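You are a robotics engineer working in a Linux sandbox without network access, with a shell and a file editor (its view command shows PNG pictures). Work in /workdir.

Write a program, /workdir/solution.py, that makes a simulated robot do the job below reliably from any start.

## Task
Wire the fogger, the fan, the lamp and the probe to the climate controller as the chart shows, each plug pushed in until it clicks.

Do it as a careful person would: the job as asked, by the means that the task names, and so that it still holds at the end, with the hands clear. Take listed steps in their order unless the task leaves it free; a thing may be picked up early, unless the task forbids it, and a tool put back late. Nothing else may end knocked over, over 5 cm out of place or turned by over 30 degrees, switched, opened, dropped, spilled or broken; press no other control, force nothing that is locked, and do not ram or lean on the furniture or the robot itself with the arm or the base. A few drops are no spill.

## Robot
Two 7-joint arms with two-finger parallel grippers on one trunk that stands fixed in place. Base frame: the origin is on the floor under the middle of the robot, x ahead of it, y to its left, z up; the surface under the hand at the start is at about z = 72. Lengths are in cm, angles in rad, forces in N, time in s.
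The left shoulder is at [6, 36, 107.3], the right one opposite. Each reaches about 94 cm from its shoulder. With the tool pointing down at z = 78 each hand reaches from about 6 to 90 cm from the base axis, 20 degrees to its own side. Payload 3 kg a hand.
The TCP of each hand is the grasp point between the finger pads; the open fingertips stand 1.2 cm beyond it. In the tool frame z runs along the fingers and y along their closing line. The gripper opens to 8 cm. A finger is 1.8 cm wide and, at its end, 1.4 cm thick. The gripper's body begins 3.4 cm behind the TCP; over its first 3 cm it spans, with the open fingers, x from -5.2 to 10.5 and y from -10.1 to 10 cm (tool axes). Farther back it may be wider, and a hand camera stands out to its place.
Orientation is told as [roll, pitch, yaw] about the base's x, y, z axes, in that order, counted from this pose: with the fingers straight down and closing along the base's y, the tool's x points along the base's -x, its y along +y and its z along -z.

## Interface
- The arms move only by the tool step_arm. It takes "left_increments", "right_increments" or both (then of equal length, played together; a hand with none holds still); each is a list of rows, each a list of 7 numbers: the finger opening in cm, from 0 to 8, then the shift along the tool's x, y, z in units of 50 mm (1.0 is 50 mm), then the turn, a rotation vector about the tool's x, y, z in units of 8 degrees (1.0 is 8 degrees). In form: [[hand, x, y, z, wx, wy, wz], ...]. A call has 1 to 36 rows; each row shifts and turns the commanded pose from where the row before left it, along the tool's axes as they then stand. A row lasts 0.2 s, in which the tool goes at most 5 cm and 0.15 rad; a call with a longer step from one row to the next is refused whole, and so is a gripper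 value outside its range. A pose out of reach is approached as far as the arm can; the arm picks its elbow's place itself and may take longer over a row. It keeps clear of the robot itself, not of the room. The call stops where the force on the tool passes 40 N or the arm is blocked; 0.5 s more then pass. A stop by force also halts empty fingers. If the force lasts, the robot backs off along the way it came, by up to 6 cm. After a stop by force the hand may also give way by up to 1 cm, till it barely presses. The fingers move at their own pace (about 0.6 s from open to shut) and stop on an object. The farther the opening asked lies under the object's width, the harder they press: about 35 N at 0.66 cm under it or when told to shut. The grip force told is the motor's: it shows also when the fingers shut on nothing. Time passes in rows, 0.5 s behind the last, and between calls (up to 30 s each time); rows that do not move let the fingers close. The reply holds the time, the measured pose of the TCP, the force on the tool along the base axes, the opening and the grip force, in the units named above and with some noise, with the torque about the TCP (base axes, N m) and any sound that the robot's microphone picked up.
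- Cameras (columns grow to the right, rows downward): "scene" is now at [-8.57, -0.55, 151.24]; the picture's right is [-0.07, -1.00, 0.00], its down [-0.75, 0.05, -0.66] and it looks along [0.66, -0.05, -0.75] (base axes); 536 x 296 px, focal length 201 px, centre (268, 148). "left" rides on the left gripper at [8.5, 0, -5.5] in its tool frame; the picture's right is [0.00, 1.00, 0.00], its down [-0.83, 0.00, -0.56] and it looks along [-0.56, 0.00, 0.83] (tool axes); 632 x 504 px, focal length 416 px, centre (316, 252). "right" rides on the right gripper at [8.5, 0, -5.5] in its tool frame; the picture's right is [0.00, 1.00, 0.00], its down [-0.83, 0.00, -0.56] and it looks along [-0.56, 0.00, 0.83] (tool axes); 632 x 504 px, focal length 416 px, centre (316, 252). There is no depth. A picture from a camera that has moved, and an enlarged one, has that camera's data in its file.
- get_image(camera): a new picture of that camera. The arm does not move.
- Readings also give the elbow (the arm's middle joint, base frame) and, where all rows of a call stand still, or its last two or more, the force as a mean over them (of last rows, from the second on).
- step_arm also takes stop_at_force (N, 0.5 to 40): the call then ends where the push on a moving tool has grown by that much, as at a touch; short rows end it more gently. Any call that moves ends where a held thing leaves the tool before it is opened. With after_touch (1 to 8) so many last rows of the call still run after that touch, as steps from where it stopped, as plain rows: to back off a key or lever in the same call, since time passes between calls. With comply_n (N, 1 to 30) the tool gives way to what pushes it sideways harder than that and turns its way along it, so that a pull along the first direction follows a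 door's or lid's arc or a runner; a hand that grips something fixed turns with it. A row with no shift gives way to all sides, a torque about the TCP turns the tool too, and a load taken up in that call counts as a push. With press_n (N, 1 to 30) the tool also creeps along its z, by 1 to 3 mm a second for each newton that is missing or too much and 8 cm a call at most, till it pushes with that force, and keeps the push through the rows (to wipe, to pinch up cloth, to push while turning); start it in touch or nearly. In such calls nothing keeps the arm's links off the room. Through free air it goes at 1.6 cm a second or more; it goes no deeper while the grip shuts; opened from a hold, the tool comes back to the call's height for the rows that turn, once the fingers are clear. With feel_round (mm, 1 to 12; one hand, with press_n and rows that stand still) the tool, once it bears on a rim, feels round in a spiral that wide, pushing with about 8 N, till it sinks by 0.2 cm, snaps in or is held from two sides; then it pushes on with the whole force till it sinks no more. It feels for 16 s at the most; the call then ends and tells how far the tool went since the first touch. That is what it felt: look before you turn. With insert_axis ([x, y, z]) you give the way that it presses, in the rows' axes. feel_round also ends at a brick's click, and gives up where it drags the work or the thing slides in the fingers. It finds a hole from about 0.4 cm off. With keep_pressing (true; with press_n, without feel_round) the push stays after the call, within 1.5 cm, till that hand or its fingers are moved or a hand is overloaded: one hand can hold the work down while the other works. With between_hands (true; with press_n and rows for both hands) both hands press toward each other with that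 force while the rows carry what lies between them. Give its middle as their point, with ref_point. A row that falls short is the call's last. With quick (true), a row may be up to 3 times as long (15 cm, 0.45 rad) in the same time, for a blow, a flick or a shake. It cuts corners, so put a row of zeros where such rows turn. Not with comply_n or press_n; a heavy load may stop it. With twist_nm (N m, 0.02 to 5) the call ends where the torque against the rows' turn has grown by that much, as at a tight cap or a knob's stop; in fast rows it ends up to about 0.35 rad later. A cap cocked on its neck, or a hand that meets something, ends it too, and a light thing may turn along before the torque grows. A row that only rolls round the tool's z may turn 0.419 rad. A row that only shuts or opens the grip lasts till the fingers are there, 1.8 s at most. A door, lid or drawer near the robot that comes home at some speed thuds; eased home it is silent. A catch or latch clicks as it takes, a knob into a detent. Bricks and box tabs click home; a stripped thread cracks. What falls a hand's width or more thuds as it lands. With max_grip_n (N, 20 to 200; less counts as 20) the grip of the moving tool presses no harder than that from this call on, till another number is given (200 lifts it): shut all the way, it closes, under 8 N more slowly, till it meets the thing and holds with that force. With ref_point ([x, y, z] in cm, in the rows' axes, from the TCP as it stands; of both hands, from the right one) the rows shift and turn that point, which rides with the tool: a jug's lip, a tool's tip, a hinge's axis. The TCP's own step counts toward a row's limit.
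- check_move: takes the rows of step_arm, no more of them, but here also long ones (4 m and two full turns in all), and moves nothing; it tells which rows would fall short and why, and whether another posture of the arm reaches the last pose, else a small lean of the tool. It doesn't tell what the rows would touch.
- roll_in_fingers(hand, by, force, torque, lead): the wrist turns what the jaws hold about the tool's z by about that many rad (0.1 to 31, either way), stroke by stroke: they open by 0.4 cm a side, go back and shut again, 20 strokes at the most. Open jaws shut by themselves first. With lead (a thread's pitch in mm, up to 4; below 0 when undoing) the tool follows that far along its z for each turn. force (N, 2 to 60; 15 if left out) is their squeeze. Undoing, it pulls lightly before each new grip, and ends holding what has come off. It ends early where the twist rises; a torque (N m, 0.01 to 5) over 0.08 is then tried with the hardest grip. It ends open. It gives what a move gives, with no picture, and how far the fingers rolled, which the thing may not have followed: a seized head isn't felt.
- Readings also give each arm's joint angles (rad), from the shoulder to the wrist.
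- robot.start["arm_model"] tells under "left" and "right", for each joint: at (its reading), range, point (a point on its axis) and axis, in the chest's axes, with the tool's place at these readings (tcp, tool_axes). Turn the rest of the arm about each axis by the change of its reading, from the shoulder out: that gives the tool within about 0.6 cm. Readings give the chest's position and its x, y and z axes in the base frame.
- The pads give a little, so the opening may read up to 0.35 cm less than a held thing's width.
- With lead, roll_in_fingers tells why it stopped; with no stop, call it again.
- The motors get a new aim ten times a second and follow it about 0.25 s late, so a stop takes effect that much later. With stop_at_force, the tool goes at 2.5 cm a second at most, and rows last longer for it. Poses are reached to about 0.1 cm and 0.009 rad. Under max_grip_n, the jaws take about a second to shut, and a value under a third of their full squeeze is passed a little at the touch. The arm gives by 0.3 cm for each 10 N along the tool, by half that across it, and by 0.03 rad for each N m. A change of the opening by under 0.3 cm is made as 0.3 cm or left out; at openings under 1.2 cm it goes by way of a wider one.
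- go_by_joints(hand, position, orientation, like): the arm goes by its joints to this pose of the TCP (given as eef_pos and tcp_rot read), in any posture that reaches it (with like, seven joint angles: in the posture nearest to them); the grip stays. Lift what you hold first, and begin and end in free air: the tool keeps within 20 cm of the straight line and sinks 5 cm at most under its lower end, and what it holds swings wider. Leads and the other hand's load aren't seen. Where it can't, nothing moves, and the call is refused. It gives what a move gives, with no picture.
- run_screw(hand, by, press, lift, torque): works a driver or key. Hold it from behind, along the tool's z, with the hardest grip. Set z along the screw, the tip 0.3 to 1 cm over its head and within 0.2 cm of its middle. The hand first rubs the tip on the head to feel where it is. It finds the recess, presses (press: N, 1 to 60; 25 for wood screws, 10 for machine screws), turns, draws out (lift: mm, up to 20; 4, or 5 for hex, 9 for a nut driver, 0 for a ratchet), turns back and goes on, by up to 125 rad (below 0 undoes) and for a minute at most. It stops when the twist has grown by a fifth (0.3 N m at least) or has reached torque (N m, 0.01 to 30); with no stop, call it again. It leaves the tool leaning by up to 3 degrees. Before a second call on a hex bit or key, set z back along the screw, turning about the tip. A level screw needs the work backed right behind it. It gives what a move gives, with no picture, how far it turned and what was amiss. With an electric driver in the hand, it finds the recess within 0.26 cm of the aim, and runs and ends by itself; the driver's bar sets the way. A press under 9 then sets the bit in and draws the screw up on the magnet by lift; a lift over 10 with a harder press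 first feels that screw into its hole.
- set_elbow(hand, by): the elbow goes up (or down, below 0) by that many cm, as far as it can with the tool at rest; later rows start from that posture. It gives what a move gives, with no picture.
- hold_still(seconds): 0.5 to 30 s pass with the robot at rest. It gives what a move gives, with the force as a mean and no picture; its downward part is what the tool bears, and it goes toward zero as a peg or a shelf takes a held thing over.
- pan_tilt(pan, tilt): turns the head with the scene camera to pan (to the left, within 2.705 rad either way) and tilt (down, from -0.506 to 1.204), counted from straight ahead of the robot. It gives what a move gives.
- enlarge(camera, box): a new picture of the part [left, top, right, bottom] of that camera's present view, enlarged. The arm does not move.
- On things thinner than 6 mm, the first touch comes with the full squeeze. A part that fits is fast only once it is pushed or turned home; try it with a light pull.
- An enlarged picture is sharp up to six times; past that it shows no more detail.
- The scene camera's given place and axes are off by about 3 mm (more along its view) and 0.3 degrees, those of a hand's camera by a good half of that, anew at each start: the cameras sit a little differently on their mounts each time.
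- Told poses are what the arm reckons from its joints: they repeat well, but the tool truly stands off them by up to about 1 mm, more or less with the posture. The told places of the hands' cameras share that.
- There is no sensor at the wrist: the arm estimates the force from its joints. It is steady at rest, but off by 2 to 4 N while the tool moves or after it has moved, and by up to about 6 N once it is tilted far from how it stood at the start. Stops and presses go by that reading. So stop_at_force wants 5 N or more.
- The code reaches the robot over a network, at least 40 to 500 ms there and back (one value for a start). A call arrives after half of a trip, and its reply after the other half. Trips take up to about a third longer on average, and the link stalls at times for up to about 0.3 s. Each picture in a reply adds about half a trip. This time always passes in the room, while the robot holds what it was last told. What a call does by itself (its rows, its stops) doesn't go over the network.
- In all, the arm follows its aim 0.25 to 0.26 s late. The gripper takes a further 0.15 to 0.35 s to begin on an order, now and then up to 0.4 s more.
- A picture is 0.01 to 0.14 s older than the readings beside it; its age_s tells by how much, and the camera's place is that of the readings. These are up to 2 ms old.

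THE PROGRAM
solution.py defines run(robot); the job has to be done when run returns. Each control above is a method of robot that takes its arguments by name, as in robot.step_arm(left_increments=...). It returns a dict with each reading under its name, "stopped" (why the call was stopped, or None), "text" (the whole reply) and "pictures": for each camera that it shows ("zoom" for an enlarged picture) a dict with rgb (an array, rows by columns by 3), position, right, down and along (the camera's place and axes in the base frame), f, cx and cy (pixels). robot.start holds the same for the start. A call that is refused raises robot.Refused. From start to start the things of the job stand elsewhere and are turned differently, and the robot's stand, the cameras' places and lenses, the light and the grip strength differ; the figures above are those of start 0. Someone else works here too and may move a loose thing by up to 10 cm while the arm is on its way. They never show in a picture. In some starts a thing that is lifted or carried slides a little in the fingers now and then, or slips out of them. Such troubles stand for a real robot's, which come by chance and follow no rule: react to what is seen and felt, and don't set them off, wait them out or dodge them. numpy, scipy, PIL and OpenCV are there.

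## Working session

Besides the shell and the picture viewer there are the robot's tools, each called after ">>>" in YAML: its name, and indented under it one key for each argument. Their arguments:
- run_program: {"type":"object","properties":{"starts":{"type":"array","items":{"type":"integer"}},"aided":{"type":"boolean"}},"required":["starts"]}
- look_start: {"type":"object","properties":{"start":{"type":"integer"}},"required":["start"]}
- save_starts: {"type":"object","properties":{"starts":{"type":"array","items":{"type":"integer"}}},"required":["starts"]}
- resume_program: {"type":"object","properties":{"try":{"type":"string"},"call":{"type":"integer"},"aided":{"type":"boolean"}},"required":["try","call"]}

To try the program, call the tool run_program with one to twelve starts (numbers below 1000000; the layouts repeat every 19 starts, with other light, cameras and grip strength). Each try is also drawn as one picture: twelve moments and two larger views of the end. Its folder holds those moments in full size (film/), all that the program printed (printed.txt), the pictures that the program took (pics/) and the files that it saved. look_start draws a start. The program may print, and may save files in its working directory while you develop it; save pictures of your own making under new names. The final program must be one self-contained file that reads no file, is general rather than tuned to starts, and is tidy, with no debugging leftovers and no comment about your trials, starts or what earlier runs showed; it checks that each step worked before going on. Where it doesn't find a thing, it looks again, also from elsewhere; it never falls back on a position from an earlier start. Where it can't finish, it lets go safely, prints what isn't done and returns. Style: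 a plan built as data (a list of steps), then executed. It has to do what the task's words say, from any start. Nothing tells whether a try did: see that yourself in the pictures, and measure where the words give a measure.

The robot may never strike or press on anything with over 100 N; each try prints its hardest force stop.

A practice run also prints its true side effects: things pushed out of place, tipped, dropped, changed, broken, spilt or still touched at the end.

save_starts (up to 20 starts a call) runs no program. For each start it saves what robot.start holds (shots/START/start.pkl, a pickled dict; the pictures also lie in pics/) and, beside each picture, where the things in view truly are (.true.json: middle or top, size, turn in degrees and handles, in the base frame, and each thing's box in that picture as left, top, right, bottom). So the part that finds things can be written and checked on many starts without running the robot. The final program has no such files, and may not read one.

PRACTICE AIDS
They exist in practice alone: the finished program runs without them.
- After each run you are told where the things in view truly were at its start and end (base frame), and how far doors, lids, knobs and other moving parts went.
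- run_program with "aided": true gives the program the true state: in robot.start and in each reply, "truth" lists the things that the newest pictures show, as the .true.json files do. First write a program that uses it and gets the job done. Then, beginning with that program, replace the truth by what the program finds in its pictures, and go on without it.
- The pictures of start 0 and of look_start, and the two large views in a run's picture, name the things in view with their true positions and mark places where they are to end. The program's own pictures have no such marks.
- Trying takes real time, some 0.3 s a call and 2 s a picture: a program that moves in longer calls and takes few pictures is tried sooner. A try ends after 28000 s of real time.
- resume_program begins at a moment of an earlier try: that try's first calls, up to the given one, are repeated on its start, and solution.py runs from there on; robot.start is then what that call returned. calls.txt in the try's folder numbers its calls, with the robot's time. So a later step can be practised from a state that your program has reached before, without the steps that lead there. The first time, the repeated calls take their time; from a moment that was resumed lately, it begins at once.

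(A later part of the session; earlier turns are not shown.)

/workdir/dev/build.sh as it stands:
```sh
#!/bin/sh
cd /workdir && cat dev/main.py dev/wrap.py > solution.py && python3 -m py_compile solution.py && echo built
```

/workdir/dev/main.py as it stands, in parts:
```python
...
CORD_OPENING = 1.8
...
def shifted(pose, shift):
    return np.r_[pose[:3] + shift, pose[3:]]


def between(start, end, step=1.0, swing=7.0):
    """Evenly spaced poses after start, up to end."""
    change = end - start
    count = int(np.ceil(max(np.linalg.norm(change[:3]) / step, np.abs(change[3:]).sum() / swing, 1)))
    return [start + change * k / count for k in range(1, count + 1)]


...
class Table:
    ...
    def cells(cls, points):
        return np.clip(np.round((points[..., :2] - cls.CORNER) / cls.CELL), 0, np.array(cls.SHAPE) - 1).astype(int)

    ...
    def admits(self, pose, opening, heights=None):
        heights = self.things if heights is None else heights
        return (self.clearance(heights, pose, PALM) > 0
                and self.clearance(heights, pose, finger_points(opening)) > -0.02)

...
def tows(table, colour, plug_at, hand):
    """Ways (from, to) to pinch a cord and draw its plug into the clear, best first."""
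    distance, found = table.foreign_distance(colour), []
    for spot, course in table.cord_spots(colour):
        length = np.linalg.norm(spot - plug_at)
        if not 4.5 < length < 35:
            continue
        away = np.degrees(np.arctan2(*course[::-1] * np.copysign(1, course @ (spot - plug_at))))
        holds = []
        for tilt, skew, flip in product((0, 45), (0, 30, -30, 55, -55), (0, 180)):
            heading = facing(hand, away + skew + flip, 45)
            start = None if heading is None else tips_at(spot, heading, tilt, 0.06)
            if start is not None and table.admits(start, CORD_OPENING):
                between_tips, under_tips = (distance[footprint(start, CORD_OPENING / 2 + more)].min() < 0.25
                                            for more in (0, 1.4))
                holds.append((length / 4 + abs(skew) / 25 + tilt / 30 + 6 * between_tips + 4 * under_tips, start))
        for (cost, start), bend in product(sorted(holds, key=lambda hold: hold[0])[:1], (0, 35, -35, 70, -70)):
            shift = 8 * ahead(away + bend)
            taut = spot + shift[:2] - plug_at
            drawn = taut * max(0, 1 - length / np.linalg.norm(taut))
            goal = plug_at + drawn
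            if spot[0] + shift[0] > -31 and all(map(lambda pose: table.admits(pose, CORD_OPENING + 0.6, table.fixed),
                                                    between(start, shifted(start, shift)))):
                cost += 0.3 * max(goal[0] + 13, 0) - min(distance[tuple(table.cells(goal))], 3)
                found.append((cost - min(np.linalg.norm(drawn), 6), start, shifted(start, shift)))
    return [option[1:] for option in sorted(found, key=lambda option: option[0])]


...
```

```bash
cd /workdir && sed -n 1000,1476p dev/main.py
```

```text
        """Waypoints of the lowest way to a pose that is clear of the devices and within reach."""
        rig, start = self.rig, self.rig.pose(hand)
        opening = rig.width(hand) if self.held[hand] else rig.openings[hand]
        routes = [[goal]]
        for rise, back in ((0, 4), (0, 8), (6, 0), (6, 6), (14, 0), (20, 0)):
            z = max(start[2], goal[2], min(start[2], goal[2]) + rise)
            routes.append([np.r_[min(pose[0], max(start[0], goal[0]) - back), pose[1], z, pose[3:]]
                           for pose in (start, goal)] + [goal])
        for route in routes:
            poses = rig.route(hand, route, 0.8, 3.0)[1:]
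            clear = all(self.table.admits(pose, opening, self.table.fixed) for pose in poses)
            if clear and rig.can_reach(hand, *route):
                return route
        raise Setback(f"there is no clear way for the {hand} hand")

    def travel(self, hand, goal):
        self.rig.move(hand, *self.way_to(hand, goal))

    def carry(self, end, goal):
        """Take the held plug to a pose; if a cord holds it back, return the way it came."""
        rig, hand = self.rig, end.hand
        route = self.way_to(hand, goal)
        poses = [rig.pose(hand), *rig.route(hand, route, 2.0)]
        if rig.move(hand, *route, step=1.8, touch=SNAG_FORCE):
            passed = np.abs(np.array(poses) - rig.pose(hand)).sum(1).argmin()
            rig.move(hand, *poses[max(passed - 1, 0)::-1], step=2.1)
            raise end.snag("a cord holds back")

    def withdraw(self, hand):
        """Take the empty hand up to its lookout and the arm back to its first posture."""
        self.disengage(hand)
        self.travel(hand, LOOKOUT[hand])
        self.unwind(hand)

    def disengage(self, hand):
        """Rise out of the cords' reach; where one hangs on the fingers, slacken it and open wider."""
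        rig = self.rig
        for _ in range(4):
            if self.rise(hand):
                return
            pose = rig.pose(hand)
            slack = np.r_[pose[0] + 2.5, pose[1], max(pose[2] - 2, 3.2), pose[3:]]
            if not self.table.admits(slack, rig.width(hand) + 1.5, self.table.fixed):
                slack[0] = pose[0]
            rig.move(hand, slack, step=1.0, touch=7)
            if self.table.admits(rig.pose(hand), rig.width(hand) + 1.5, self.table.fixed):
                rig.grip(hand, min(8.0, rig.width(hand) + 1.5))
        raise Setback(f"a cord hangs on the {hand} hand")

    def rise(self, hand):
        """Go gently through the low part of the way to the lookout.  False if the hand is held back."""
        rig, pose = self.rig, self.rig.pose(hand)
        if pose[2] < 8.5 and rig.move(hand, shifted(pose, UP * (9 - pose[2])), step=1.5, touch=SNAG_FORCE):
            return False
        low = [pose for pose in rig.route(hand, self.way_to(hand, LOOKOUT[hand]), 1.8, 6.0) if pose[2] < 21]
        return not (low and rig.move(hand, *low, step=2.5, touch=SNAG_FORCE))

    def stroke(self, hand, shift, force):
        """Draw the fingertips over the table; if a cord comes taut round them, go back a little."""
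        rig, start = self.rig, self.rig.pose(hand)
        if rig.move(hand, shifted(start, shift), step=0.5, touch=force):
            made = rig.pose(hand)[:3] - start[:3]
            back = made * (1 - 2.5 / max(np.linalg.norm(made), 2.5))
            rig.move(hand, shifted(start, back + UP), step=0.5, touch=force)
        self.withdraw(hand)

    def unwind(self, hand):
        if abs(self.rig.joints(hand)[2] - self.postures[hand][2]) > 0.3:
            self.rig.go_by_joints(hand, LOOKOUT[hand], self.postures[hand])

    def recover(self, hand):
        """Lay down whatever the hand holds and clear it, as far as each step can be done."""
        for step in (self.check_hold, self.back_off, self.lower, self.release, self.withdraw, self.escape):
            try:
                step(hand)
            except Setback as setback:
                print("While recovering:", setback)

    def check_hold(self, hand):
        if self.held[hand]:
            self.rig.grip(hand, 0.0)
            if self.rig.width(hand) < 0.9:
                self.release(hand)

    def back_off(self, hand):
        pose = self.rig.pose(hand)
        if self.held[hand] and abs(pose[3]) < 25 and pose[0] > -9 and pose[2] > 3.5:
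            self.rig.move(hand, shifted(pose, [-9 - pose[0], 0, 0]), step=1.0, touch=SNAG_FORCE)

    def lower(self, hand):
        pose = self.rig.pose(hand)
        if self.held[hand]:
            low = np.r_[pose[:2], tip_depth(pose[5]) + 0.3, pose[3], 0, pose[5]]
            if self.table.admits(low, self.rig.width(hand) + 1.2, self.table.fixed):
                self.rig.move(hand, low, step=1.0, touch=6)

    def release(self, hand):
        if self.held[hand]:
            self.held[hand] = None
            self.rig.grip(hand, min(8.0, max(self.rig.width(hand), 1.4) + 1.2))

    def escape(self, hand):
        """Where no planned way led to the lookout, go straight up and then by the joints."""
        rig, pose = self.rig, self.rig.pose(hand)
        if not rig.is_at(hand, LOOKOUT[hand]):
            if pose[2] < 22:
                rig.move(hand, np.r_[min(pose[0], -12), pose[1], 22, pose[3:]], step=1.5)
            rig.go_by_joints(hand, LOOKOUT[hand], self.postures[hand])

    def rolls(self, hand, point):
        """Rolls that keep the wrist off its stop and the elbow in, for a hand that faces the row."""
        side = SIDE[hand]
        out = side * self.rig.in_base(point)[1]
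        return side * np.array((0, 8) if out < 22 else (15, 8, 0) if out < 43 else (0, -8, 8, -15))

    # -- handling plugs

    def hover(self, end, plug, grasp):
        """Go over a lying plug; returns the view from there and the plug as it shows in it."""
        self.rig.openings[end.hand] = grasp.opening
        self.travel(end.hand, shifted(grasp.pose, UP * 7))
        view = self.rig.look(end.hand)
        for seen in lying_plugs(view, end.colour):
            if np.linalg.norm(seen.middle - plug.middle) < 2.5:
                return view, seen
        if likeness(view, end.colour, plug.middle, plug.axes) > 0.45:
            return view, plug
        raise Setback(f"{end} is no longer where it was")

    def pick(self, end, plug, seen, grasp):
        """Take a lying plug, with a grasp planned for it and fitted to how it is now seen, and lift it."""
        rig, hand = self.rig, end.hand
        end.tried.append(grasp.pose)
        pose = shifted(grasp.pose, (seen.middle - plug.middle) * [1, 1, 0])
        pose[3] += np.clip(wrap(seen.heading - plug.heading), -5, 5) * grasp.straight
        if rig.move(hand, shifted(pose, UP * 3), pose, step=0.5, touch=6) and rig.pose(hand)[2] > pose[2] + 0.5:
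            raise end.snag("the fingers met something beside")
        pose = rig.pose(hand)
        self.held[hand] = seen.relative(pose[:3], tool_axes(pose))
        rig.grip(hand, 0.0)
        if rig.width(hand) < 1.6:
            along = np.sign(seen.axes[:, 0] @ ahead(pose[3])) * ahead(pose[3])
            middle = pose[:3] * [1, 1, 0] + along * ((seen.middle - pose[:3]) @ along) + UP * seen.middle[2]
            aligned = Plug(end.colour, middle, turn(np.degrees(np.arctan2(along[1], along[0]))))
            self.held[hand] = aligned.relative(pose[:3], tool_axes(pose))
        if not 1.0 < rig.width(hand) < 4.3:
            raise end.snag("the fingers missed")
        if (grasp.straight and rig.width(hand) > 1.6) or rig.move(hand, shifted(pose, UP * 4.5), touch=SNAG_FORCE):
            raise end.snag("something is caught with")
        view = rig.look(hand)
        lifted = self.measure_held(hand, view)
        if end.sweeps_left and (lead_across(view, lifted, -1.1, 0.45) or self.drags_cord(hand, view, lifted)):
            end.sweeps_left -= 1
            raise end.snag("another cord is between the fingers with")

    def drags_cord(self, hand, view, plug):
        """Whether a cord that shows beside the held plug comes along when the hand steps aside."""
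        rig, before = self.rig, lead_beside(view, plug)
        aside = -np.copysign(2.5, plug.axes[0, 1]) * plug.axes[:, 1] * [1, 1, 0]
        goal = shifted(rig.pose(hand), aside)
        if before.sum() < 5 or not self.table.admits(goal, rig.width(hand), self.table.fixed):
            return False
        if rig.move(hand, goal, step=1.3, touch=SNAG_FORCE):
            return True
        after = lead_beside(rig.look(hand), plug.carried(aside, np.eye(3)))
        return (before & after).sum() > 0.3 * before.sum()

    def fit_to_plug_in(self, hand):
        """Whether the plug sits squarely in the fingers and stands out far enough."""
        plug = self.held[hand].carried(np.zeros(3), turn(0, 0, PLUGGING_TILT) @ FLIP)
        skew, _, tilt = angles(plug.axes)
        return (self.rig.width(hand) < 1.55 and abs(skew) < 7 and abs(tilt) < 8
                and 1.85 < plug.along(HALF_LENGTH)[0] < 3.4 and plug.middle[2] > -1.75)

    def tether(self, end):
        """The point that the lead's other end is fixed to and how far the plug may go from it."""
        others = [other for other in self.ends if other.colour == end.colour and other is not end]
        if not others:  # kinks and other leads take up some of the cord
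            return PROBE_OUTLET, PROBE_TETHER - 4 * bool(self.seated or end.laid_at)
        if others[0].seated:
            y = SOCKET_Y[others[0].socket]
            return np.array([-4.0, y]), abs(y - SOCKET_Y[end.socket]) + 6
        return None

    def lay_down(self, end, plug):
        """Lay the held plug in the open, in line with its cord, and let go."""
        rig, hand, side, tether = self.rig, end.hand, SIDE[end.hand], self.tether(end)
        pose = rig.pose(hand)
        held = self.held[hand].carried(np.zeros(3), tool_axes(pose))
        opening = min(8.0, rig.width(hand) + 1.3)
        rest = Table([other for other in self.table.plugs if other is not plug], None, self.seated)
        earlier = [other for other in self.due_before(end) if other.hand == hand == "left"]
        for spot, bend in product(free_places(self.table, end, plug, tether, earlier)[:200], (0, 20, 40, 60)):
            x, y = spot - tether[0] if tether else (0, side)
            swing = wrap(np.degrees(np.arctan2(y, x)) - side * bend - held.heading)
            heading = side * np.clip(100 + wrap(side * (pose[3] + swing) - 100), 20, 165 if pose[5] > 25 else 210)
            laid = held.carried(np.zeros(3), turn(heading - pose[3]))
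            goal = np.r_[spot - laid.middle[:2], max(HALF_WIDTH - laid.middle[2], tip_depth(pose[5]) + 0.1),
                         heading, 0, pose[5]]
            skews = () if earlier and spot[1] > BESIDE_Y else (-10, 0, 10)
            regrasps = [tips_at(spot + [1.2, 0], laid.heading + skew, PLUGGING_TILT, 0.12) for skew in skews]
            if rest.admits(goal, opening) and all(rest.admits(regrasp, 2.5, rest.fixed) for regrasp in regrasps) \
                    and rig.can_reach(hand, shifted(goal, UP * 4), goal):
                break
        else:
            raise Setback(f"there is no room to lay down {end}")
        end.laid_at.append(spot)
        self.carry(end, shifted(goal, UP * 4))
        rig.move(hand, shifted(goal, UP * 1.2), step=1.0)
        rig.move(hand, goal, step=0.5, touch=6)
        self.held[hand] = None
        rig.grip(hand, opening)
        self.withdraw(hand)

    def rake(self, end, plug):
        """Draw a plug away from the faces with shut fingertips.  False if no stroke is to be had."""
        rig, hand = self.rig, end.hand
        strokes = rakes(self.table, plug, lambda point: self.rolls(hand, point)[0])
        for pose, pull in sorted(strokes, key=lambda stroke: end.tries_at(stroke[0]))[:12]:
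            above, drawn = shifted(pose, UP * 3), shifted(pose, [-pull, 0, 0])
            if rig.can_reach(hand, shifted(above, [-4, 0, 3]), above, pose, drawn):
                break
        else:
            return False
        end.tried.append(pose.copy())
        rig.openings[hand] = 0.0
        self.travel(hand, shifted(above, [-2, 0, 0]))
        rig.move(hand, above, step=0.5, touch=6)
        pose[0] = min(pose[0], rig.pose(hand)[0])
        rig.move(hand, pose, step=0.5, touch=5)
        self.stroke(hand, [-pull, 0, 0], SNAG_FORCE)
        return True

    def sweep(self, end, plug, colour):
        """Push another lead's cord off the plug.  False if no stroke is to be had."""
        rig, hand = self.rig, end.hand
        plugged = any(other.colour == colour for other in self.seated)
        for start, stop in sweeps(self.table, plug, colour, hand, inward=plugged)[:12]:
            if rig.can_reach(hand, shifted(start, UP * 7), start, stop):
                end.snagged, end.sweeps_left = False, end.sweeps_left - 1
                rig.openings[hand] = 0.0
                self.travel(hand, shifted(start, UP * 7))
                rig.move(hand, start, step=0.5, touch=5)
                self.stroke(hand, (stop - start)[:3], 7)
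                return True
        return False

    def tow(self, end, plug_at):
        """Draw a plug into the clear by its cord.  False if no hold on the cord is to be had."""
        rig, hand = self.rig, end.hand
        ways = tows(self.table, end.colour, plug_at, hand)
        for start, stop in sorted(ways, key=lambda way: end.tries_at(way[0]))[:12]:
            if rig.can_reach(hand, shifted(start, UP * 7), start, stop):
                break
        else:
            return False
        end.tried.append(start)
        rig.openings[hand] = CORD_OPENING
        self.travel(hand, shifted(start, UP * 7))
        rig.move(hand, shifted(start, UP * 2), start, step=0.5, touch=5)
        rig.grip(hand, 0.0)
        try:
            rig.move(hand, shifted(start, UP * 2), shifted(stop, UP * 2), shifted(stop, UP * 0.8),
                     step=1.0, touch=SNAG_FORCE)
        finally:
            rig.grip(hand, CORD_OPENING + 0.6)
        self.withdraw(hand)
        return True

    def dislodge(self, end, plug):
        """Rake a plug that lies by the row; tow one that lies in the open or that raking does not free."""
        end.snagged, end.snags, end.nudges = False, 0, end.nudges + 1
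        if plug.middle[0] > -10 and end.nudges % 4:
            return self.rake(end, plug) or self.tow(end, plug.middle[:2])
        return self.tow(end, plug.middle[:2]) or self.rake(end, plug)

    def uncover(self, end):
        """Tow a plug that is not to be made out, from where its cord ends."""
        self.survey(end.hand)
        anchor = (self.tether(end) or [np.array([-15, -30 - 40 * SIDE[end.hand]])])[0]
        spots = [spot for spot, _ in self.table.cord_spots(end.colour)]
        if not (spots and self.tow(end, max(spots, key=lambda spot: np.linalg.norm(spot - anchor)))):
            raise Setback(f"{end} is not to be seen")

    def best_grasp(self, end, plug):
        options = grasps(self.table, plug, end.hand)
        for grasp in sorted(options, key=lambda option: option.cost + 2.5 * end.tries_at(option.pose))[:10]:
            if self.rig.can_reach(end.hand, shifted(grasp.pose, UP * 7), grasp.pose):
                return grasp
        return None

    def get_hold(self, end, plug):
        """Take the plug, or else make it easier to take.  True if it is held."""
        for _ in range(3):
            grasp = self.best_grasp(end, plug)
            awkward = grasp is None or (grasp.skew > 50 and end.nudges < 2)
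            if (awkward or end.tries_at(grasp.pose) > 1 or end.snags > 2) and self.dislodge(end, plug):
                return False
            if grasp is None:
                raise Setback(f"{end} cannot be got at")
            view, seen = self.hover(end, plug, grasp)
            across = lead_across(view, seen, SLEEVE_END, 1.5 if end.snagged else 0.45)
            if across and end.sweeps_left and self.sweep(end, seen, across):
                return False
            if np.linalg.norm(seen.middle - plug.middle) < 0.8 and abs(wrap(seen.heading - plug.heading)) < 15:
                self.pick(end, plug, seen, grasp)
                return True
            plug.middle, plug.axes = seen.middle, seen.axes
            self.table = Table(self.table.plugs, self.table.cords, self.seated)
        raise Setback(f"it is not clear how {end} lies")

    def in_the_way(self, end, plug):
        """Whether the leads that go in before this plug would cover it or bar the hand from it."""
        earlier, (x, y, _) = self.ends[:self.ends.index(end)], plug.middle
        for colour in {other.colour for other in self.due_before(end)} - {end.colour}:
            ys = [SOCKET_Y[other.socket] for other in earlier if other.colour == colour]
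            cord = Table.places(self.table.cords[colour])
            farther_out = ((cord[:, 0] < x) & (np.abs(cord[:, 1] - y) < 1)).any()
            drawn_across = end.hand == "left" and y < max(ys) - 7 and farther_out
            if drawn_across or (x > -14.5 and min(ys) - 4 < y < max(ys) + 4):
                return True
        later = Table([plug], self.table.cords, earlier)
        return not any(grasp.cost < 7 for grasp in grasps(later, plug, end.hand))

    def make_room(self, hand):
        """Move the plugs that lie close to the devices into the open, the outermost first."""
        tries = {end: 4 for end in self.ends if end.hand == hand and not end.seated}
        for _ in range(14):
            if any(tries.values()):
                self.attempt(hand, self.move_next_out, hand, tries)

    def move_next_out(self, hand, tries):
        self.survey(hand)
        lying = [(end, self.on_table(end)) for end in tries if tries[end]]
        lying = [(end, plug) for end, plug in lying if plug and self.in_the_way(end, plug)]
        if not lying:
            return tries.clear()
        end, plug = min(lying, key=lambda pair: pair[1].middle[0])
        tries[end] -= 1
        if self.get_hold(end, plug):
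            self.lay_down(end, plug)

    def plugging_pose(self, end, gap, roll):
        """The hand's pose that puts the held pin in line with the socket, its tip a gap before it."""
        held = self.held[end.hand]
        skew, _, tilt = angles(turn(0, 0, PLUGGING_TILT) @ FLIP @ held.axes)
        pose = np.array([0, 0, 0, -skew, roll, PLUGGING_TILT + np.clip(NOSE_UP - tilt, -3, 6)])
        return shifted(pose, end.mouth - [gap, 0, 0] - tool_axes(pose) @ held.tip)

    def choose_roll(self, end):
        """The pin is round, so the hand may roll about it."""
        for roll in self.rolls(end.hand, end.mouth):
            stand, near, home = (self.plugging_pose(end, gap, roll) for gap in (4.0, 0.5, -1.5))
            if self.rig.can_reach(end.hand, shifted(stand, UP * 2), near, home):
                return roll
        raise Setback(f"the {end.socket} socket is out of reach")

    def plug_in(self, end, plug):
        """Carry the held plug to its socket and push it in till it clicks."""
        rig, hand = self.rig, end.hand
        roll = self.choose_roll(end)
        for spiral in (3, 6):
            stand = shifted(self.plugging_pose(end, 4.0, roll), UP * 2)
            self.carry(end, stand)
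            view = rig.look(hand)
            ring, quality = fit_ring(rig.look_at(hand, view, end.mouth, 1.8), end.mouth)
            if quality > 0.5 and np.linalg.norm(ring - [0, SOCKET_Y[end.socket], SOCKET_Z]) < 1.5:
                end.mouth = ring
            self.measure_held(hand, view)
            if not self.fit_to_plug_in(hand):
                break
            near = self.plugging_pose(end, 0.45, roll)
            rig.move(hand, shifted(near, [-1, 0, 0]), near, step=1.0)
            rig.settle(hand, near)
            if rig.feel_in(hand, 25, spiral) or (rig.pose(hand)[0] > near[0] + 0.65 and self.work_in(end, near)):
                end.clicked = True
                return self.let_go(end)
            rig.move(hand, shifted(rig.pose(hand), [-3, 0, 0]), step=0.7)
        self.lay_down(end, plug)

    def work_in(self, end, pose, swing=5.5):
        """Free a pin that binds in its socket by rocking it about the pose under a firm push."""
        click = any(self.rig.rock_in(end.hand, 30, end.mouth, pose[3] + heading * swing, pose[5] + tilt * swing)
                    for heading, tilt in ((0, 0), (0, 1), (0, -1), (0.55, 0), (-0.55, 0)))
        self.rig.ease(end.hand)
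        return click

    def let_go(self, end):
        """Leave a plug that is pushed in, and see that it stays."""
        rig, hand = self.rig, end.hand
        self.held[hand], end.seated = None, True
        rig.grip(hand, 2.6)
        pose = rig.pose(hand)
        rig.move(hand, shifted(pose, [-1, 0, 2.5]), shifted(pose, [-4.5, 0, 7]), step=1.3)
        end.seated = self.is_home(end, rig.look(hand))
        self.withdraw(hand)

    def push_home(self, end, plug):
        """Take a plug that hangs in its socket and push it the rest of the way."""
        rig, hand = self.rig, end.hand
        pose = tips_at(plug.along(-0.75), 0, PLUGGING_TILT, plug.middle[2] - HALF_WIDTH + 0.12)
        roll = turn(0, self.rolls(hand, end.mouth)[0])
        pose = np.r_[plug.middle + roll @ (pose[:3] - plug.middle), angles(roll @ turn(*pose[3:]))]
        rig.openings[hand] = 2.8
        self.travel(hand, shifted(pose, [-3, 0, 6]))
        rig.move(hand, shifted(pose, [-0.5, 0, 2]), step=1.0)
        rig.move(hand, pose, step=0.5, touch=6)
        self.held[hand] = plug.relative(pose[:3], tool_axes(pose))
        rig.grip(hand, 0.0)
        if rig.width(hand) < 1.0:
            raise Setback(f"the fingers missed {end}")
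        end.clicked = self.work_in(end, pose, swing=1.5 if end.clicked else 5.5) or end.clicked
        if not end.clicked:  # without a click it is not known to hold, so it comes out and goes in afresh
            rig.move(hand, pose, shifted(pose, [-3, 0, 0]), step=0.5)
            return self.plug_in(end, plug)
        pose = rig.pose(hand)
        end.mouth[0] = min(end.mouth[0], self.held[hand].carried(pose[:3], tool_axes(pose)).along(HALF_LENGTH)[0])
        self.let_go(end)

    def connect(self, end):
        """Plug in an end, after any earlier one that has come out again."""
        while True:
            due = [other for other in [*self.due_before(end), end] if other.attempts_left and not other.seated]
            if not due:
                return
            due[0].attempts_left -= 1
            self.attempt(due[0].hand, self.try_connecting, due[0])

    def try_connecting(self, end):
        plug = self.locate(end)
        if plug is None:
            return self.uncover(end)
        if plug.middle[2] > SOCKET_Z / 2:
            return self.push_home(end, plug)
        end.clicked = False
        if self.get_hold(end, plug):
            (self.plug_in if self.fit_to_plug_in(end.hand) else self.lay_down)(end, plug)

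    def inspect(self):
        """Look at every plug once more and put back any that has come out."""
        for rounds_left in (2, 1, 0):
            for hand in SIDE:
                self.attempt(hand, self.check_sockets, hand)
            if len(self.seated) == len(self.ends) or not rounds_left:
                return
            for end in self.ends:
                end.attempts_left = ATTEMPTS
                self.connect(end)

    def check_sockets(self, hand):
        unseen = [end for end in self.seated if end.hand == hand]
        for x, y, z in ((8, 0, -8), (5, -3, -5), (4, 3, -14)):
            if unseen:
                y += np.mean([end.mouth[1] for end in unseen]) - LOOKOUT[hand][1]
                view = self.overlook(hand, (x, y, z))
                unseen = [end for end in unseen if not self.is_home(end, view)]
        for end in unseen:
            end.seated = False

    def attempt(self, hand, action, *arguments):
        try:
            action(*arguments)
        except Setback as setback:
            print("Trying again:", setback)
            self.recover(hand)


def run(robot):
    job = Job(robot)
    try:
        for step, *arguments in job.plan():
            step(*arguments)
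    except Setback as setback:
        print("Giving up:", setback)
    for end in job.ends:
        if not end.seated:
            print(f"Not done: {end} is not plugged in.")
```

```bash
cd /workdir && cat dev/wrap.py; cat tmp/tr.sh
```

```text
# ---- development tracing
LIMIT = 2000
import time as _time, traceback as _tb
_out = open("trace.txt", "w", buffering=1)
_S = {"n": 0, "depth": 0, "truth": [], "t": 0.0, "t0": _time.time(), "job": None, "fmax": 0}
def _f(x):
    if isinstance(x, Plug):
        return f"Plug({x.colour} {_f(x.middle)} {_f(angles(x.axes))} q{x.quality:.2f})"
    if isinstance(x, End): return f"{x.colour}/{x.hand}"
    if isinstance(x, Grasp): return f"Grasp({_f(x.pose)} open {x.opening} straight {x.straight} cost {x.cost:.1f})"
    if isinstance(x, np.ndarray): return "[" + " ".join(f"{v:.2f}".rstrip("0").rstrip(".") for v in x.ravel()[:9]) + "]"
    if isinstance(x, float): return f"{x:.2f}"
    if isinstance(x, (list, tuple)): return "(" + ", ".join(_f(v) for v in x[:8]) + ")"
    if isinstance(x, (View, Table)): return type(x).__name__
    if isinstance(x, dict): return ""
    if callable(x): return getattr(x, "__name__", "fn")
    return str(x)
def _log(*a): print(f"{_S['n']:4d} {_S['t']:6.1f} " + "  " * _S["depth"] + " ".join(str(v) for v in a), file=_out)
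def _true(colour, near):
    rig = _S["job"].rig
    best = None
    for t in _S["truth"]:
        if t["name"] == colour + " plug":
            m = (np.array(t["centre"]) - rig.origin) @ rig.axes
            if best is None or np.linalg.norm(m - near) < np.linalg.norm(best[0] - near): best = (m, t)
    return "" if best is None else f"TRUE-est {_f(best[0] - near)} yaw {wrap(best[1]['yaw'] + 90)} tilt {best[1]['tilt']}"
_call = Rig.call
def _traced_call(self, name, **kw):
    _S["n"] += 1
    if _S["t"] > LIMIT: raise RuntimeError("time limit")
    r = _call(self, name, **kw)
    if "truth" in r and r.get("pictures"): _S["truth"] = r["truth"]
    _S["t"] = r.get("t", _S["t"])
    if "left_eef_pos" in r:
        h = kw.get("hand") or ("left" if "left_increments" in kw else "right")
        heard = [l for l in r["text"].splitlines() if l.startswith("heard")]
        went = [l[l.index("went since"):] for l in r["text"].splitlines() if "went since" in l]
        opts = {k: v for k, v in kw.items() if not k.endswith("increments") and k not in ("insert_axis", "ref_point", "position", "orientation", "like")}
        _log("  .", name[:4], h[0], len(kw.get(h + "_increments", [])), opts or "", _f(self.pose(h)), "F", r[h + "_force"], "w", r[h + "_gripper_width"],
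             "j", _f(np.round(r[h + "_joint angles"], 1)), f"el {self.elbow_room(h):.0f}", (r["stopped"] or "")[-70:], *went[:1], *heard)
    elif name == "check_move" and "every row is in reach" not in r["text"]:
        _log("  . check:", r["text"][:160].replace("\n", " | "))
    elif name in ("get_image", "enlarge"):
        _log("  .", name, kw)
    return r
Rig.call = _traced_call
def _trace(owner, name, after=None):
    fn = getattr(owner, name) if owner else globals()[name]
    def g(*a, **k):
        _log(name, *[_f(v) for v in (a[1:] if owner else a)])
        _S["depth"] += 1
        try:
            r = fn(*a, **k)
            if r is not None and name not in ("measure_held", "survey", "hover"): _log("->", _f(r))
            if after: after(r, *a)
            return r
        except Setback as e:
            _log("!!", e); raise
        finally:
            _S["depth"] -= 1
    g.__name__ = name
    setattr(owner, name, g) if owner else globals().__setitem__(name, g)
def _held(r, job, hand, *a):
    pose = job.rig.pose(hand); p = job.held[hand].carried(pose[:3], tool_axes(pose))
    _log("held", _f(p), "rel", _f(job.held[hand].carried(np.zeros(3), turn(0, 0, 45) @ FLIP)), _true(p.colour, p.middle))
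def _surv(r, job, *a):
    for p in job.table.plugs: _log(_f(p), _true(p.colour, p.middle))
def _bench(r, job): _log("bench", _f(job.rig.origin), _f(angles(job.rig.axes)), *[_f(m) for m in job.rig.mounts.values()])
_after = {"measure_held": _held, "survey": _surv, "find_bench": _bench, "calibrate": _bench}
for _n, _v in list(vars(Job).items()):
    if callable(_v) and not _n.startswith("_") and _n not in ("plan", "lookout", "on_table", "tether", "plugging_pose", "attempt", "travel", "way_to", "get_hold", "fit_to_plug_in", "in_the_way", "locate", "rolls", "overlook", "unwind", "withdraw", "due_before", "rise", "disengage", "drags_cord"):
        _trace(Job, _n, _after.get(_n))
_trace(None, "lead_across"); _trace(None, "fit_ring"); _trace(None, "plug_at_socket")
DROP = 0
import random as _random
_carry = Job.carry
def _dropping_carry(self, end, goal):
    rng = _S.setdefault("rng", _random.Random(str(self.rig.robot.start["left_eef_pos"])))
    if abs(goal[3]) < 10 and rng.random() < DROP and _S.setdefault("drops", []).count(end) < 1:
        _S["drops"].append(end)
        share = rng.choice((0.5, 0.8, 1.0, 1.0, 1.2)); start = self.rig.pose(end.hand)
        _carry(self, end, start + (goal - start) * min(share, 1))
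        if share > 1: self.rig.move(end.hand, shifted(goal, [3, 0, -2]), step=1.0)
        _log("!! INJECTED DROP", share)
        self.rig.grip(end.hand, 2.4)
        raise Setback("the held thing left the tool (injected)")
    return _carry(self, end, goal)
Job.carry = _dropping_carry
SCRAMBLE = True
def _scramble(self):
    global free_places
    rng = _random.Random("s" + str(self.rig.robot.start["left_eef_pos"]) + str(self.rig.robot.start["pictures"]["scene"]["position"]))
    real = free_places
    for colour in rng.sample(["blue", "red", "yellow"], 2):
        x, yaw = -rng.uniform(12, 23), rng.uniform(-12, 12)
        y = rng.uniform(*{"blue": (-25, -14), "red": (-28, -10), "yellow": (-36, -23)}[colour])
        half = {"blue": 27.6, "yellow": 31.2, "red": 34.7}[colour]
        for end in [e for e in self.ends if e.colour == colour]:
            target = np.array([x, y]) + SIDE[end.hand] * half * ahead(90 + yaw)[:2]
            spots = np.array(list(product(range(-31, -8), range(-72, 30))), float)
            free_places = lambda *a, s=spots[np.argsort(np.linalg.norm(spots - target, axis=1))]: s
            n = len(end.laid_at)
            def go():
                plug = self.locate(end)
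                if plug and self.get_hold(end, plug): self.lay_down(end, plug)
            for _ in range(4):
                if len(end.laid_at) == n: self.attempt(end.hand, go)
    free_places = real
    self.ends = [End(e.colour, e.hand, e.socket, e.mouth) for e in self.ends]
    _log("SCRAMBLED"); print("scrambled at", round(_S["t"]))
    for hand in SIDE: self.survey(hand)
_plan = Job.plan
def _plan2(self):
    if not SCRAMBLE: return _plan(self)
    def steps():
        yield from _plan(self)[:2]
        yield (_scramble, self)
        yield from _plan(self)[2:]
    return steps()
Job.plan = _plan2
_init = Job.__init__
def _init2(self, robot): _S["job"] = self; _init(self, robot)
Job.__init__ = _init2
_run = run
def run(robot):
    try:
        _run(robot)
    except Exception:
        _tb.print_exc(); _log(_tb.format_exc())
    print(f"sim {_S['t']:.0f} s, real {_time.time() - _S['t0']:.0f} s, {_S['n']} calls")
#!/bin/sh
# condensed trace: tr.sh RUNPREFIX
for d in /workdir/runs/$1*; do echo "== $d: $(tail -1 $d/printed.txt)"
grep "press_n\|^.\{12\}connect\|^.\{12\}inspect\|-> Grasp\| rake \| sweep \|lay_down\|push_home\|!! \|-> False\|Error\|go_b\|heard\|check:" $d/trace.txt | sed "s/ j \[[^]]*\]//; s/  */ /g; s/'//g; s/ or is held.*went since the first touch//; s/e commanded pose is now the measured one//; s/ -0 / 0 /g; s/press_n: //; s/feel_round/fr/" | uniq | cut -c1-${2:-170}; done
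```

```bash
cd /workdir && python3 - <<'E'
p='dev/main.py'
s=open(p).read()
old='''            goal = plug_at + drawn
            if spot[0] + shift[0] > -31 and all(map(lambda pose: table.admits(pose, CORD_OPENING + 0.6, table.fixed),
                                                    between(start, shifted(start, shift)))):
                cost += 0.3 * max(goal[0] + 13, 0) - min(distance[tuple(table.cells(goal))], 3)
                found.append((cost - min(np.linalg.norm(drawn), 6), start, shifted(start, shift)))
'''
new='''            goal, stop = plug_at + drawn, shifted(start, shift)
            clear = all(table.admits(pose, CORD_OPENING + 0.6, table.fixed) for pose in between(start, stop))
            if clear and spot[0] + shift[0] > -31:
                cost += 0.3 * max(goal[0] + 13, 0) - min(distance[tuple(table.cells(goal))], 3)
                found.append((cost - min(np.linalg.norm(drawn), 6), start, stop))
'''
assert old in s
open(p,'w').write(s.replace(old,new))
E
sh dev/build.sh
```

```text
built
```

>>> run_program:
  starts: [6004,6006,6007,6009,6013,6015]
  aided: true

```text
start 6004: the program ran to its end; ended at 838 s after 550 calls; force stops 0; side effects: none; picture: runs/029_start6004/film.png
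truly, at the start (base frame, cm): blue lead middle [53.8, 3.8, 72.2]; blue plug middle [50.8, 32.1, 72.7], turned 6.0 degrees; blue plug middle [56.6, -24.6, 72.7], turned -174.0 degrees; yellow lead middle [61.8, -4.4, 72.3]; yellow plug middle [66.5, 27.0, 72.7], turned -9.0 degrees; yellow plug middle [58.1, -36.1, 72.7], turned 172.0 degrees; red lead middle [65.4, 2.4, 72.2]; red plug middle [60.0, 37.3, 72.7], turned 5.0 degrees; red plug middle [70.7, -32.6, 72.7], turned -171.0 degrees; green lead middle [69.4, 13.7, 72.4]; green plug middle [72.5, 30.1, 72.7], turned -4.0 degrees
truly, at the end (base frame, cm): blue lead middle [62.9, 4.4, 73.3]; blue plug middle [72.0, 25.5, 76.0], turned -90.0 degrees; blue plug middle [71.9, -16.9, 76.0], turned -91.0 degrees; yellow lead middle [62.5, -5.0, 73.5]; yellow plug middle [71.9, 20.5, 76.0], turned -89.0 degrees; yellow plug middle [72.0, -29.0, 76.0], turned -90.0 degrees; red lead middle [62.9, -11.8, 73.2]; red plug middle [72.0, 15.5, 76.0], turned -90.0 degrees; red plug middle [72.0, -41.0, 76.0], turned -90.0 degrees; green lead middle [66.6, 16.1, 73.1]; green plug middle [72.2, 30.5, 76.0], turned -90.0 degrees
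scrambled at 190
sim 837 s, real 1069 s, 550 calls

start 6006: the program ran to its end; ended at 676 s after 441 calls; force stops 0; side effects: none; picture: runs/029_start6006/film.png
truly, at the start (base frame, cm): blue lead middle [60.8, -0.8, 72.2]; blue plug middle [60.7, 27.6, 72.7], turned 0.0 degrees; blue plug middle [60.8, -29.3, 72.7], turned -180.0 degrees; yellow lead middle [63.6, -16.6, 72.3]; yellow plug middle [63.1, 15.4, 72.7], turned -2.0 degrees; yellow plug middle [65.2, -48.6, 72.7], turned -177.0 degrees; red lead middle [48.0, 1.6, 72.2]; red plug middle [53.4, -33.5, 72.7], turned -171.0 degrees; green lead middle [65.2, 12.2, 72.3]; green plug middle [65.9, 32.6, 72.7], turned 1.0 degrees
truly, at the end (base frame, cm): blue lead middle [57.5, -1.1, 73.4]; blue plug middle [67.0, 20.5, 76.0], turned -90.0 degrees; blue plug middle [67.0, -22.0, 76.0], turned -90.0 degrees; yellow lead middle [57.4, -9.2, 73.7]; yellow plug middle [66.9, 15.5, 76.0], turned -89.0 degrees; yellow plug middle [66.9, -34.0, 76.1], turned -90.0 degrees; red lead middle [57.1, -16.8, 73.2]; red plug middle [67.0, 10.5, 76.0], turned -89.0 degrees; red plug middle [67.0, -46.0, 76.0], turned -90.0 degrees; green lead middle [60.8, 10.5, 73.0]; green plug middle [67.2, 25.5, 76.0], turned -90.0 degrees
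scrambled at 239
sim 674 s, real 866 s, 441 calls

start 6007: the program ran to its end; ended at 713 s after 461 calls; force stops 0; side effects: none; picture: runs/029_start6007/film.png
truly, at the start (base frame, cm): blue lead middle [49.5, 9.5, 72.2]; yellow lead middle [51.1, -3.3, 72.2]; red lead middle [51.9, -0.9, 72.4]; green lead middle [62.3, 16.8, 72.3]; green plug middle [65.5, 37.3, 72.7], turned -7.0 degrees; wiring chart middle [95.2, 1.0, 90.3], turned -86.0 degrees
truly, at the end (base frame, cm): blue lead middle [58.2, 3.5, 73.5]; blue plug middle [67.0, 25.5, 76.0], turned -90.0 degrees; blue plug middle [67.0, -17.0, 76.0], turned -90.0 degrees; yellow lead middle [57.0, -4.1, 73.6]; yellow plug middle [66.9, 20.5, 76.0], turned -90.0 degrees; yellow plug middle [67.0, -28.9, 76.0], turned -92.0 degrees; red lead middle [57.2, -12.6, 73.2]; red plug middle [66.9, 15.5, 76.0], turned -90.0 degrees; red plug middle [66.9, -40.9, 76.0], turned -92.0 degrees; green lead middle [60.2, 15.8, 73.1]; green plug middle [67.2, 30.5, 76.0], turned -90.0 degrees
scrambled at 180
sim 712 s, real 859 s, 461 calls

start 6009: the program ran to its end; ended at 655 s after 412 calls; force stops 0; side effects: none; picture: runs/029_start6009/film.png
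truly, at the start (base frame, cm): blue lead middle [62.6, 2.1, 72.2]; blue plug middle [59.8, 30.4, 72.7], turned 6.0 degrees; blue plug middle [65.3, -26.3, 72.7], turned -174.0 degrees; yellow lead middle [57.8, -5.3, 72.2]; yellow plug middle [52.7, 26.2, 72.7], turned 9.0 degrees; yellow plug middle [63.1, -36.9, 72.7], turned -171.0 degrees; red lead middle [47.8, 17.7, 72.2]; red plug middle [41.1, 52.5, 72.7], turned 11.0 degrees; red plug middle [54.4, -17.2, 72.7], turned -169.0 degrees; green lead middle [65.2, 23.8, 72.3]; green plug middle [62.3, 45.1, 72.7], turned 5.0 degrees
truly, at the end (base frame, cm): blue lead middle [57.6, 9.0, 73.4]; blue plug middle [66.9, 30.5, 76.0], turned -89.0 degrees; blue plug middle [67.0, -12.0, 76.0], turned -90.0 degrees; yellow lead middle [57.3, 0.6, 73.3]; yellow plug middle [66.9, 25.5, 76.0], turned -89.0 degrees; yellow plug middle [66.9, -23.9, 76.1], turned -91.0 degrees; red lead middle [56.9, -7.6, 73.4]; red plug middle [66.9, 20.5, 76.0], turned -89.0 degrees; red plug middle [67.0, -35.9, 76.0], turned -92.0 degrees; green lead middle [61.0, 22.0, 73.1]; green plug middle [67.2, 35.5, 76.0], turned -90.0 degrees
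scrambled at 204
sim 654 s, real 804 s, 412 calls

start 6013: the program ran to its end; ended at 590 s after 418 calls; force stops 0; side effects: none; picture: runs/029_start6013/film.png
truly, at the start (base frame, cm): blue lead middle [56.7, 6.2, 72.2]; blue plug middle [59.7, 34.5, 72.7], turned -8.0 degrees; blue plug middle [54.3, -22.2, 72.7], turned 176.0 degrees; yellow lead middle [46.0, 0.7, 72.2]; yellow plug middle [46.2, 32.7, 72.7], turned 0.0 degrees; yellow plug middle [45.9, -31.2, 72.7], turned 180.0 degrees; red lead middle [38.3, 15.2, 72.2]; red plug middle [44.9, 50.1, 72.7], turned -11.0 degrees; red plug middle [31.6, -19.6, 72.7], turned 169.0 degrees; green lead middle [60.8, 23.6, 72.4]; green plug middle [57.2, 37.8, 72.7], turned -23.0 degrees; wiring chart middle [88.0, 5.3, 90.3], turned -70.0 degrees
truly, at the end (base frame, cm): blue lead middle [52.4, 9.1, 73.5]; blue plug middle [61.9, 30.5, 76.0], turned -88.0 degrees; blue plug middle [62.0, -12.0, 76.0], turned -91.0 degrees; yellow lead middle [51.7, 0.8, 73.6]; yellow plug middle [62.0, 25.5, 76.0], turned -89.0 degrees; yellow plug middle [61.9, -23.9, 76.0], turned -91.0 degrees; red lead middle [51.6, -7.6, 73.4]; red plug middle [62.0, 20.5, 76.0], turned -90.0 degrees; red plug middle [61.9, -35.9, 76.1], turned -91.0 degrees; green lead middle [59.5, 22.7, 72.8]; green plug middle [62.2, 35.5, 76.0], turned -89.0 degrees
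scrambled at 215
sim 590 s, real 718 s, 418 calls

start 6015: the program ran to its end; ended at 704 s after 465 calls; force stops 0; side effects: none; picture: runs/029_start6015/film.png
truly, at the start (base frame, cm): blue lead middle [50.3, -4.5, 72.3]; blue plug middle [49.0, -32.9, 72.7], turned 180.0 degrees; yellow lead middle [57.2, -13.5, 72.2]; yellow plug middle [61.0, 18.2, 72.7], turned -14.0 degrees; yellow plug middle [55.3, -45.4, 72.7], turned 177.0 degrees; red lead middle [44.9, -1.3, 72.2]; red plug middle [51.6, 33.5, 72.7], turned -6.0 degrees; green lead middle [60.6, 7.8, 72.4]; green plug middle [57.0, 21.6, 72.7], turned -4.0 degrees
truly, at the end (base frame, cm): blue lead middle [52.5, -5.9, 73.4]; blue plug middle [61.9, 15.5, 76.0], turned -89.0 degrees; blue plug middle [62.0, -27.0, 76.0], turned -91.0 degrees; yellow lead middle [52.4, -14.7, 73.6]; yellow plug middle [61.9, 10.5, 76.0], turned -89.0 degrees; yellow plug middle [62.0, -39.0, 76.0], turned -90.0 degrees; red lead middle [52.6, -21.5, 73.3]; red plug middle [62.0, 5.5, 76.0], turned -90.0 degrees; red plug middle [62.0, -51.0, 76.0], turned -90.0 degrees; green lead middle [59.0, 6.3, 73.1]; green plug middle [62.2, 20.6, 76.0], turned -91.0 degrees; wiring chart middle [88.8, -15.6, 90.3], turned -99.0 degrees
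scrambled at 233
sim 703 s, real 805 s, 465 calls
```

```bash
cd /workdir && cp dev/main.py dev/main_v10.py; for d in runs/029_*; do echo "== $d clicks $(grep -c 'heard.*snap' $d/trace.txt)"; cat $d/printed.txt; grep -n " tow \|uncover\|dislodge\|SCRAMBLED\| rake \| sweep " $d/trace.txt | cut -c1-150; done
```

```text
== runs/029_start6004 clicks 7
scrambled at 190
sim 837 s, real 1069 s, 550 calls
201: 125  190.0 SCRAMBLED
228: 134  204.8     dislodge green/left Plug(green [-1 6.83 0.7] [86.2 -0 -0] q1.00)
229: 134  204.8       rake green/left Plug(green [-1 6.83 0.7] [86.2 -0 -0] q1.00)
251: 149  232.4     dislodge green/left Plug(green [-4.26 5.6 0.7] [74.31 -0 -0] q0.99)
252: 149  232.4       rake green/left Plug(green [-4.26 5.6 0.7] [74.31 -0 -0] q0.99)
414: 245  382.7     dislodge blue/right Plug(blue [-16.98 -46.43 0.7] [-84.78 0 0] q0.57)
415: 245  382.7       tow blue/right [-16.98 -46.43]
448: 270  423.6     sweep blue/right Plug(blue [-15.9 -45.31 0.7] [-72.31 0 0] q0.79) yellow
474: 288  451.9     sweep blue/right Plug(blue [-15.86 -45.29 0.7] [-72.35 -0 0] q0.78) yellow
500: 306  479.9     sweep blue/right Plug(blue [-15.88 -45.3 0.7] [-72.54 0 0] q0.84) yellow
== runs/029_start6006 clicks 7
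scrambled at 239
sim 674 s, real 866 s, 441 calls
110:  57   78.4 dislodge blue/right Plug(blue [-7.66 -48.59 0.7] [-87.15 0 -0] q0.98)
111:  57   78.4   rake blue/right Plug(blue [-7.66 -48.59 0.7] [-87.15 0 -0] q0.98)
167:  97  140.6 dislodge yellow/left Plug(yellow [-5.33 -2.69 0.7] [88.9 -0 -0] q0.99)
168:  97  140.6   rake yellow/left Plug(yellow [-5.33 -2.69 0.7] [88.9 -0 -0] q0.99)
245: 155  239.0 SCRAMBLED
393: 228  345.3     dislodge green/left Plug(green [-2.59 14.32 0.7] [90.58 -0 -0] q1.00)
394: 228  345.3       rake green/left Plug(green [-2.59 14.32 0.7] [90.58 -0 -0] q1.00)
== runs/029_start6007 clicks 7
scrambled at 180
sim 712 s, real 859 s, 461 calls
197: 122  180.3 SCRAMBLED
223: 131  192.3     dislodge green/left Plug(green [-2.97 14.12 0.7] [81.84 -0 -0] q0.93)
224: 131  192.3       rake green/left Plug(green [-2.97 14.12 0.7] [81.84 -0 -0] q0.93)
265: 152  230.9     dislodge blue/left Plug(blue [-17.07 14.85 0.7] [87.53 0 0] q1.00)
266: 152  230.9       tow blue/left [-17.07 14.85]
288: 167  261.7     dislodge blue/left Plug(blue [-16.97 14.82 0.7] [92.13 -0 0] q1.00)
289: 167  261.7       tow blue/left [-16.97 14.82]
504: 286  452.1     dislodge red/right Plug(red [-14.88 -55.96 0.7] [-84.57 0 0] q0.52)
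505: 286  452.1       tow red/right [-14.88 -55.96]
== runs/029_start6009 clicks 7
scrambled at 204
sim 654 s, real 804 s, 412 calls
205: 130  204.2 SCRAMBLED
== runs/029_start6013 clicks 7
scrambled at 215
sim 590 s, real 718 s, 418 calls
142:  79  101.2 dislodge blue/left Plug(blue [-3.73 6.46 0.7] [81.22 -0 0] q0.93)
143:  79  101.2   rake blue/left Plug(blue [-3.73 6.46 0.7] [81.22 -0 0] q0.93)
164:  93  125.7 dislodge blue/left Plug(blue [-6.66 6.69 0.7] [79.43 -0 -0] q0.90)
165:  93  125.7   rake blue/left Plug(blue [-6.66 6.69 0.7] [79.43 -0 -0] q0.90)
242: 151  215.0 SCRAMBLED
== runs/029_start6015 clicks 7
scrambled at 233
sim 703 s, real 805 s, 465 calls
143:  80  108.7 dislodge yellow/left Plug(yellow [-2.46 5.18 0.7] [73.86 -0 0] q0.90)
144:  80  108.7   rake yellow/left Plug(yellow [-2.46 5.18 0.7] [73.86 -0 0] q0.90)
165:  94  135.9 dislodge yellow/left Plug(yellow [-5.83 5.1 0.7] [66.48 -0 0] q0.94)
166:  94  135.9   rake yellow/left Plug(yellow [-5.83 5.1 0.7] [66.48 -0 0] q0.94)
241: 150  232.9 SCRAMBLED
```

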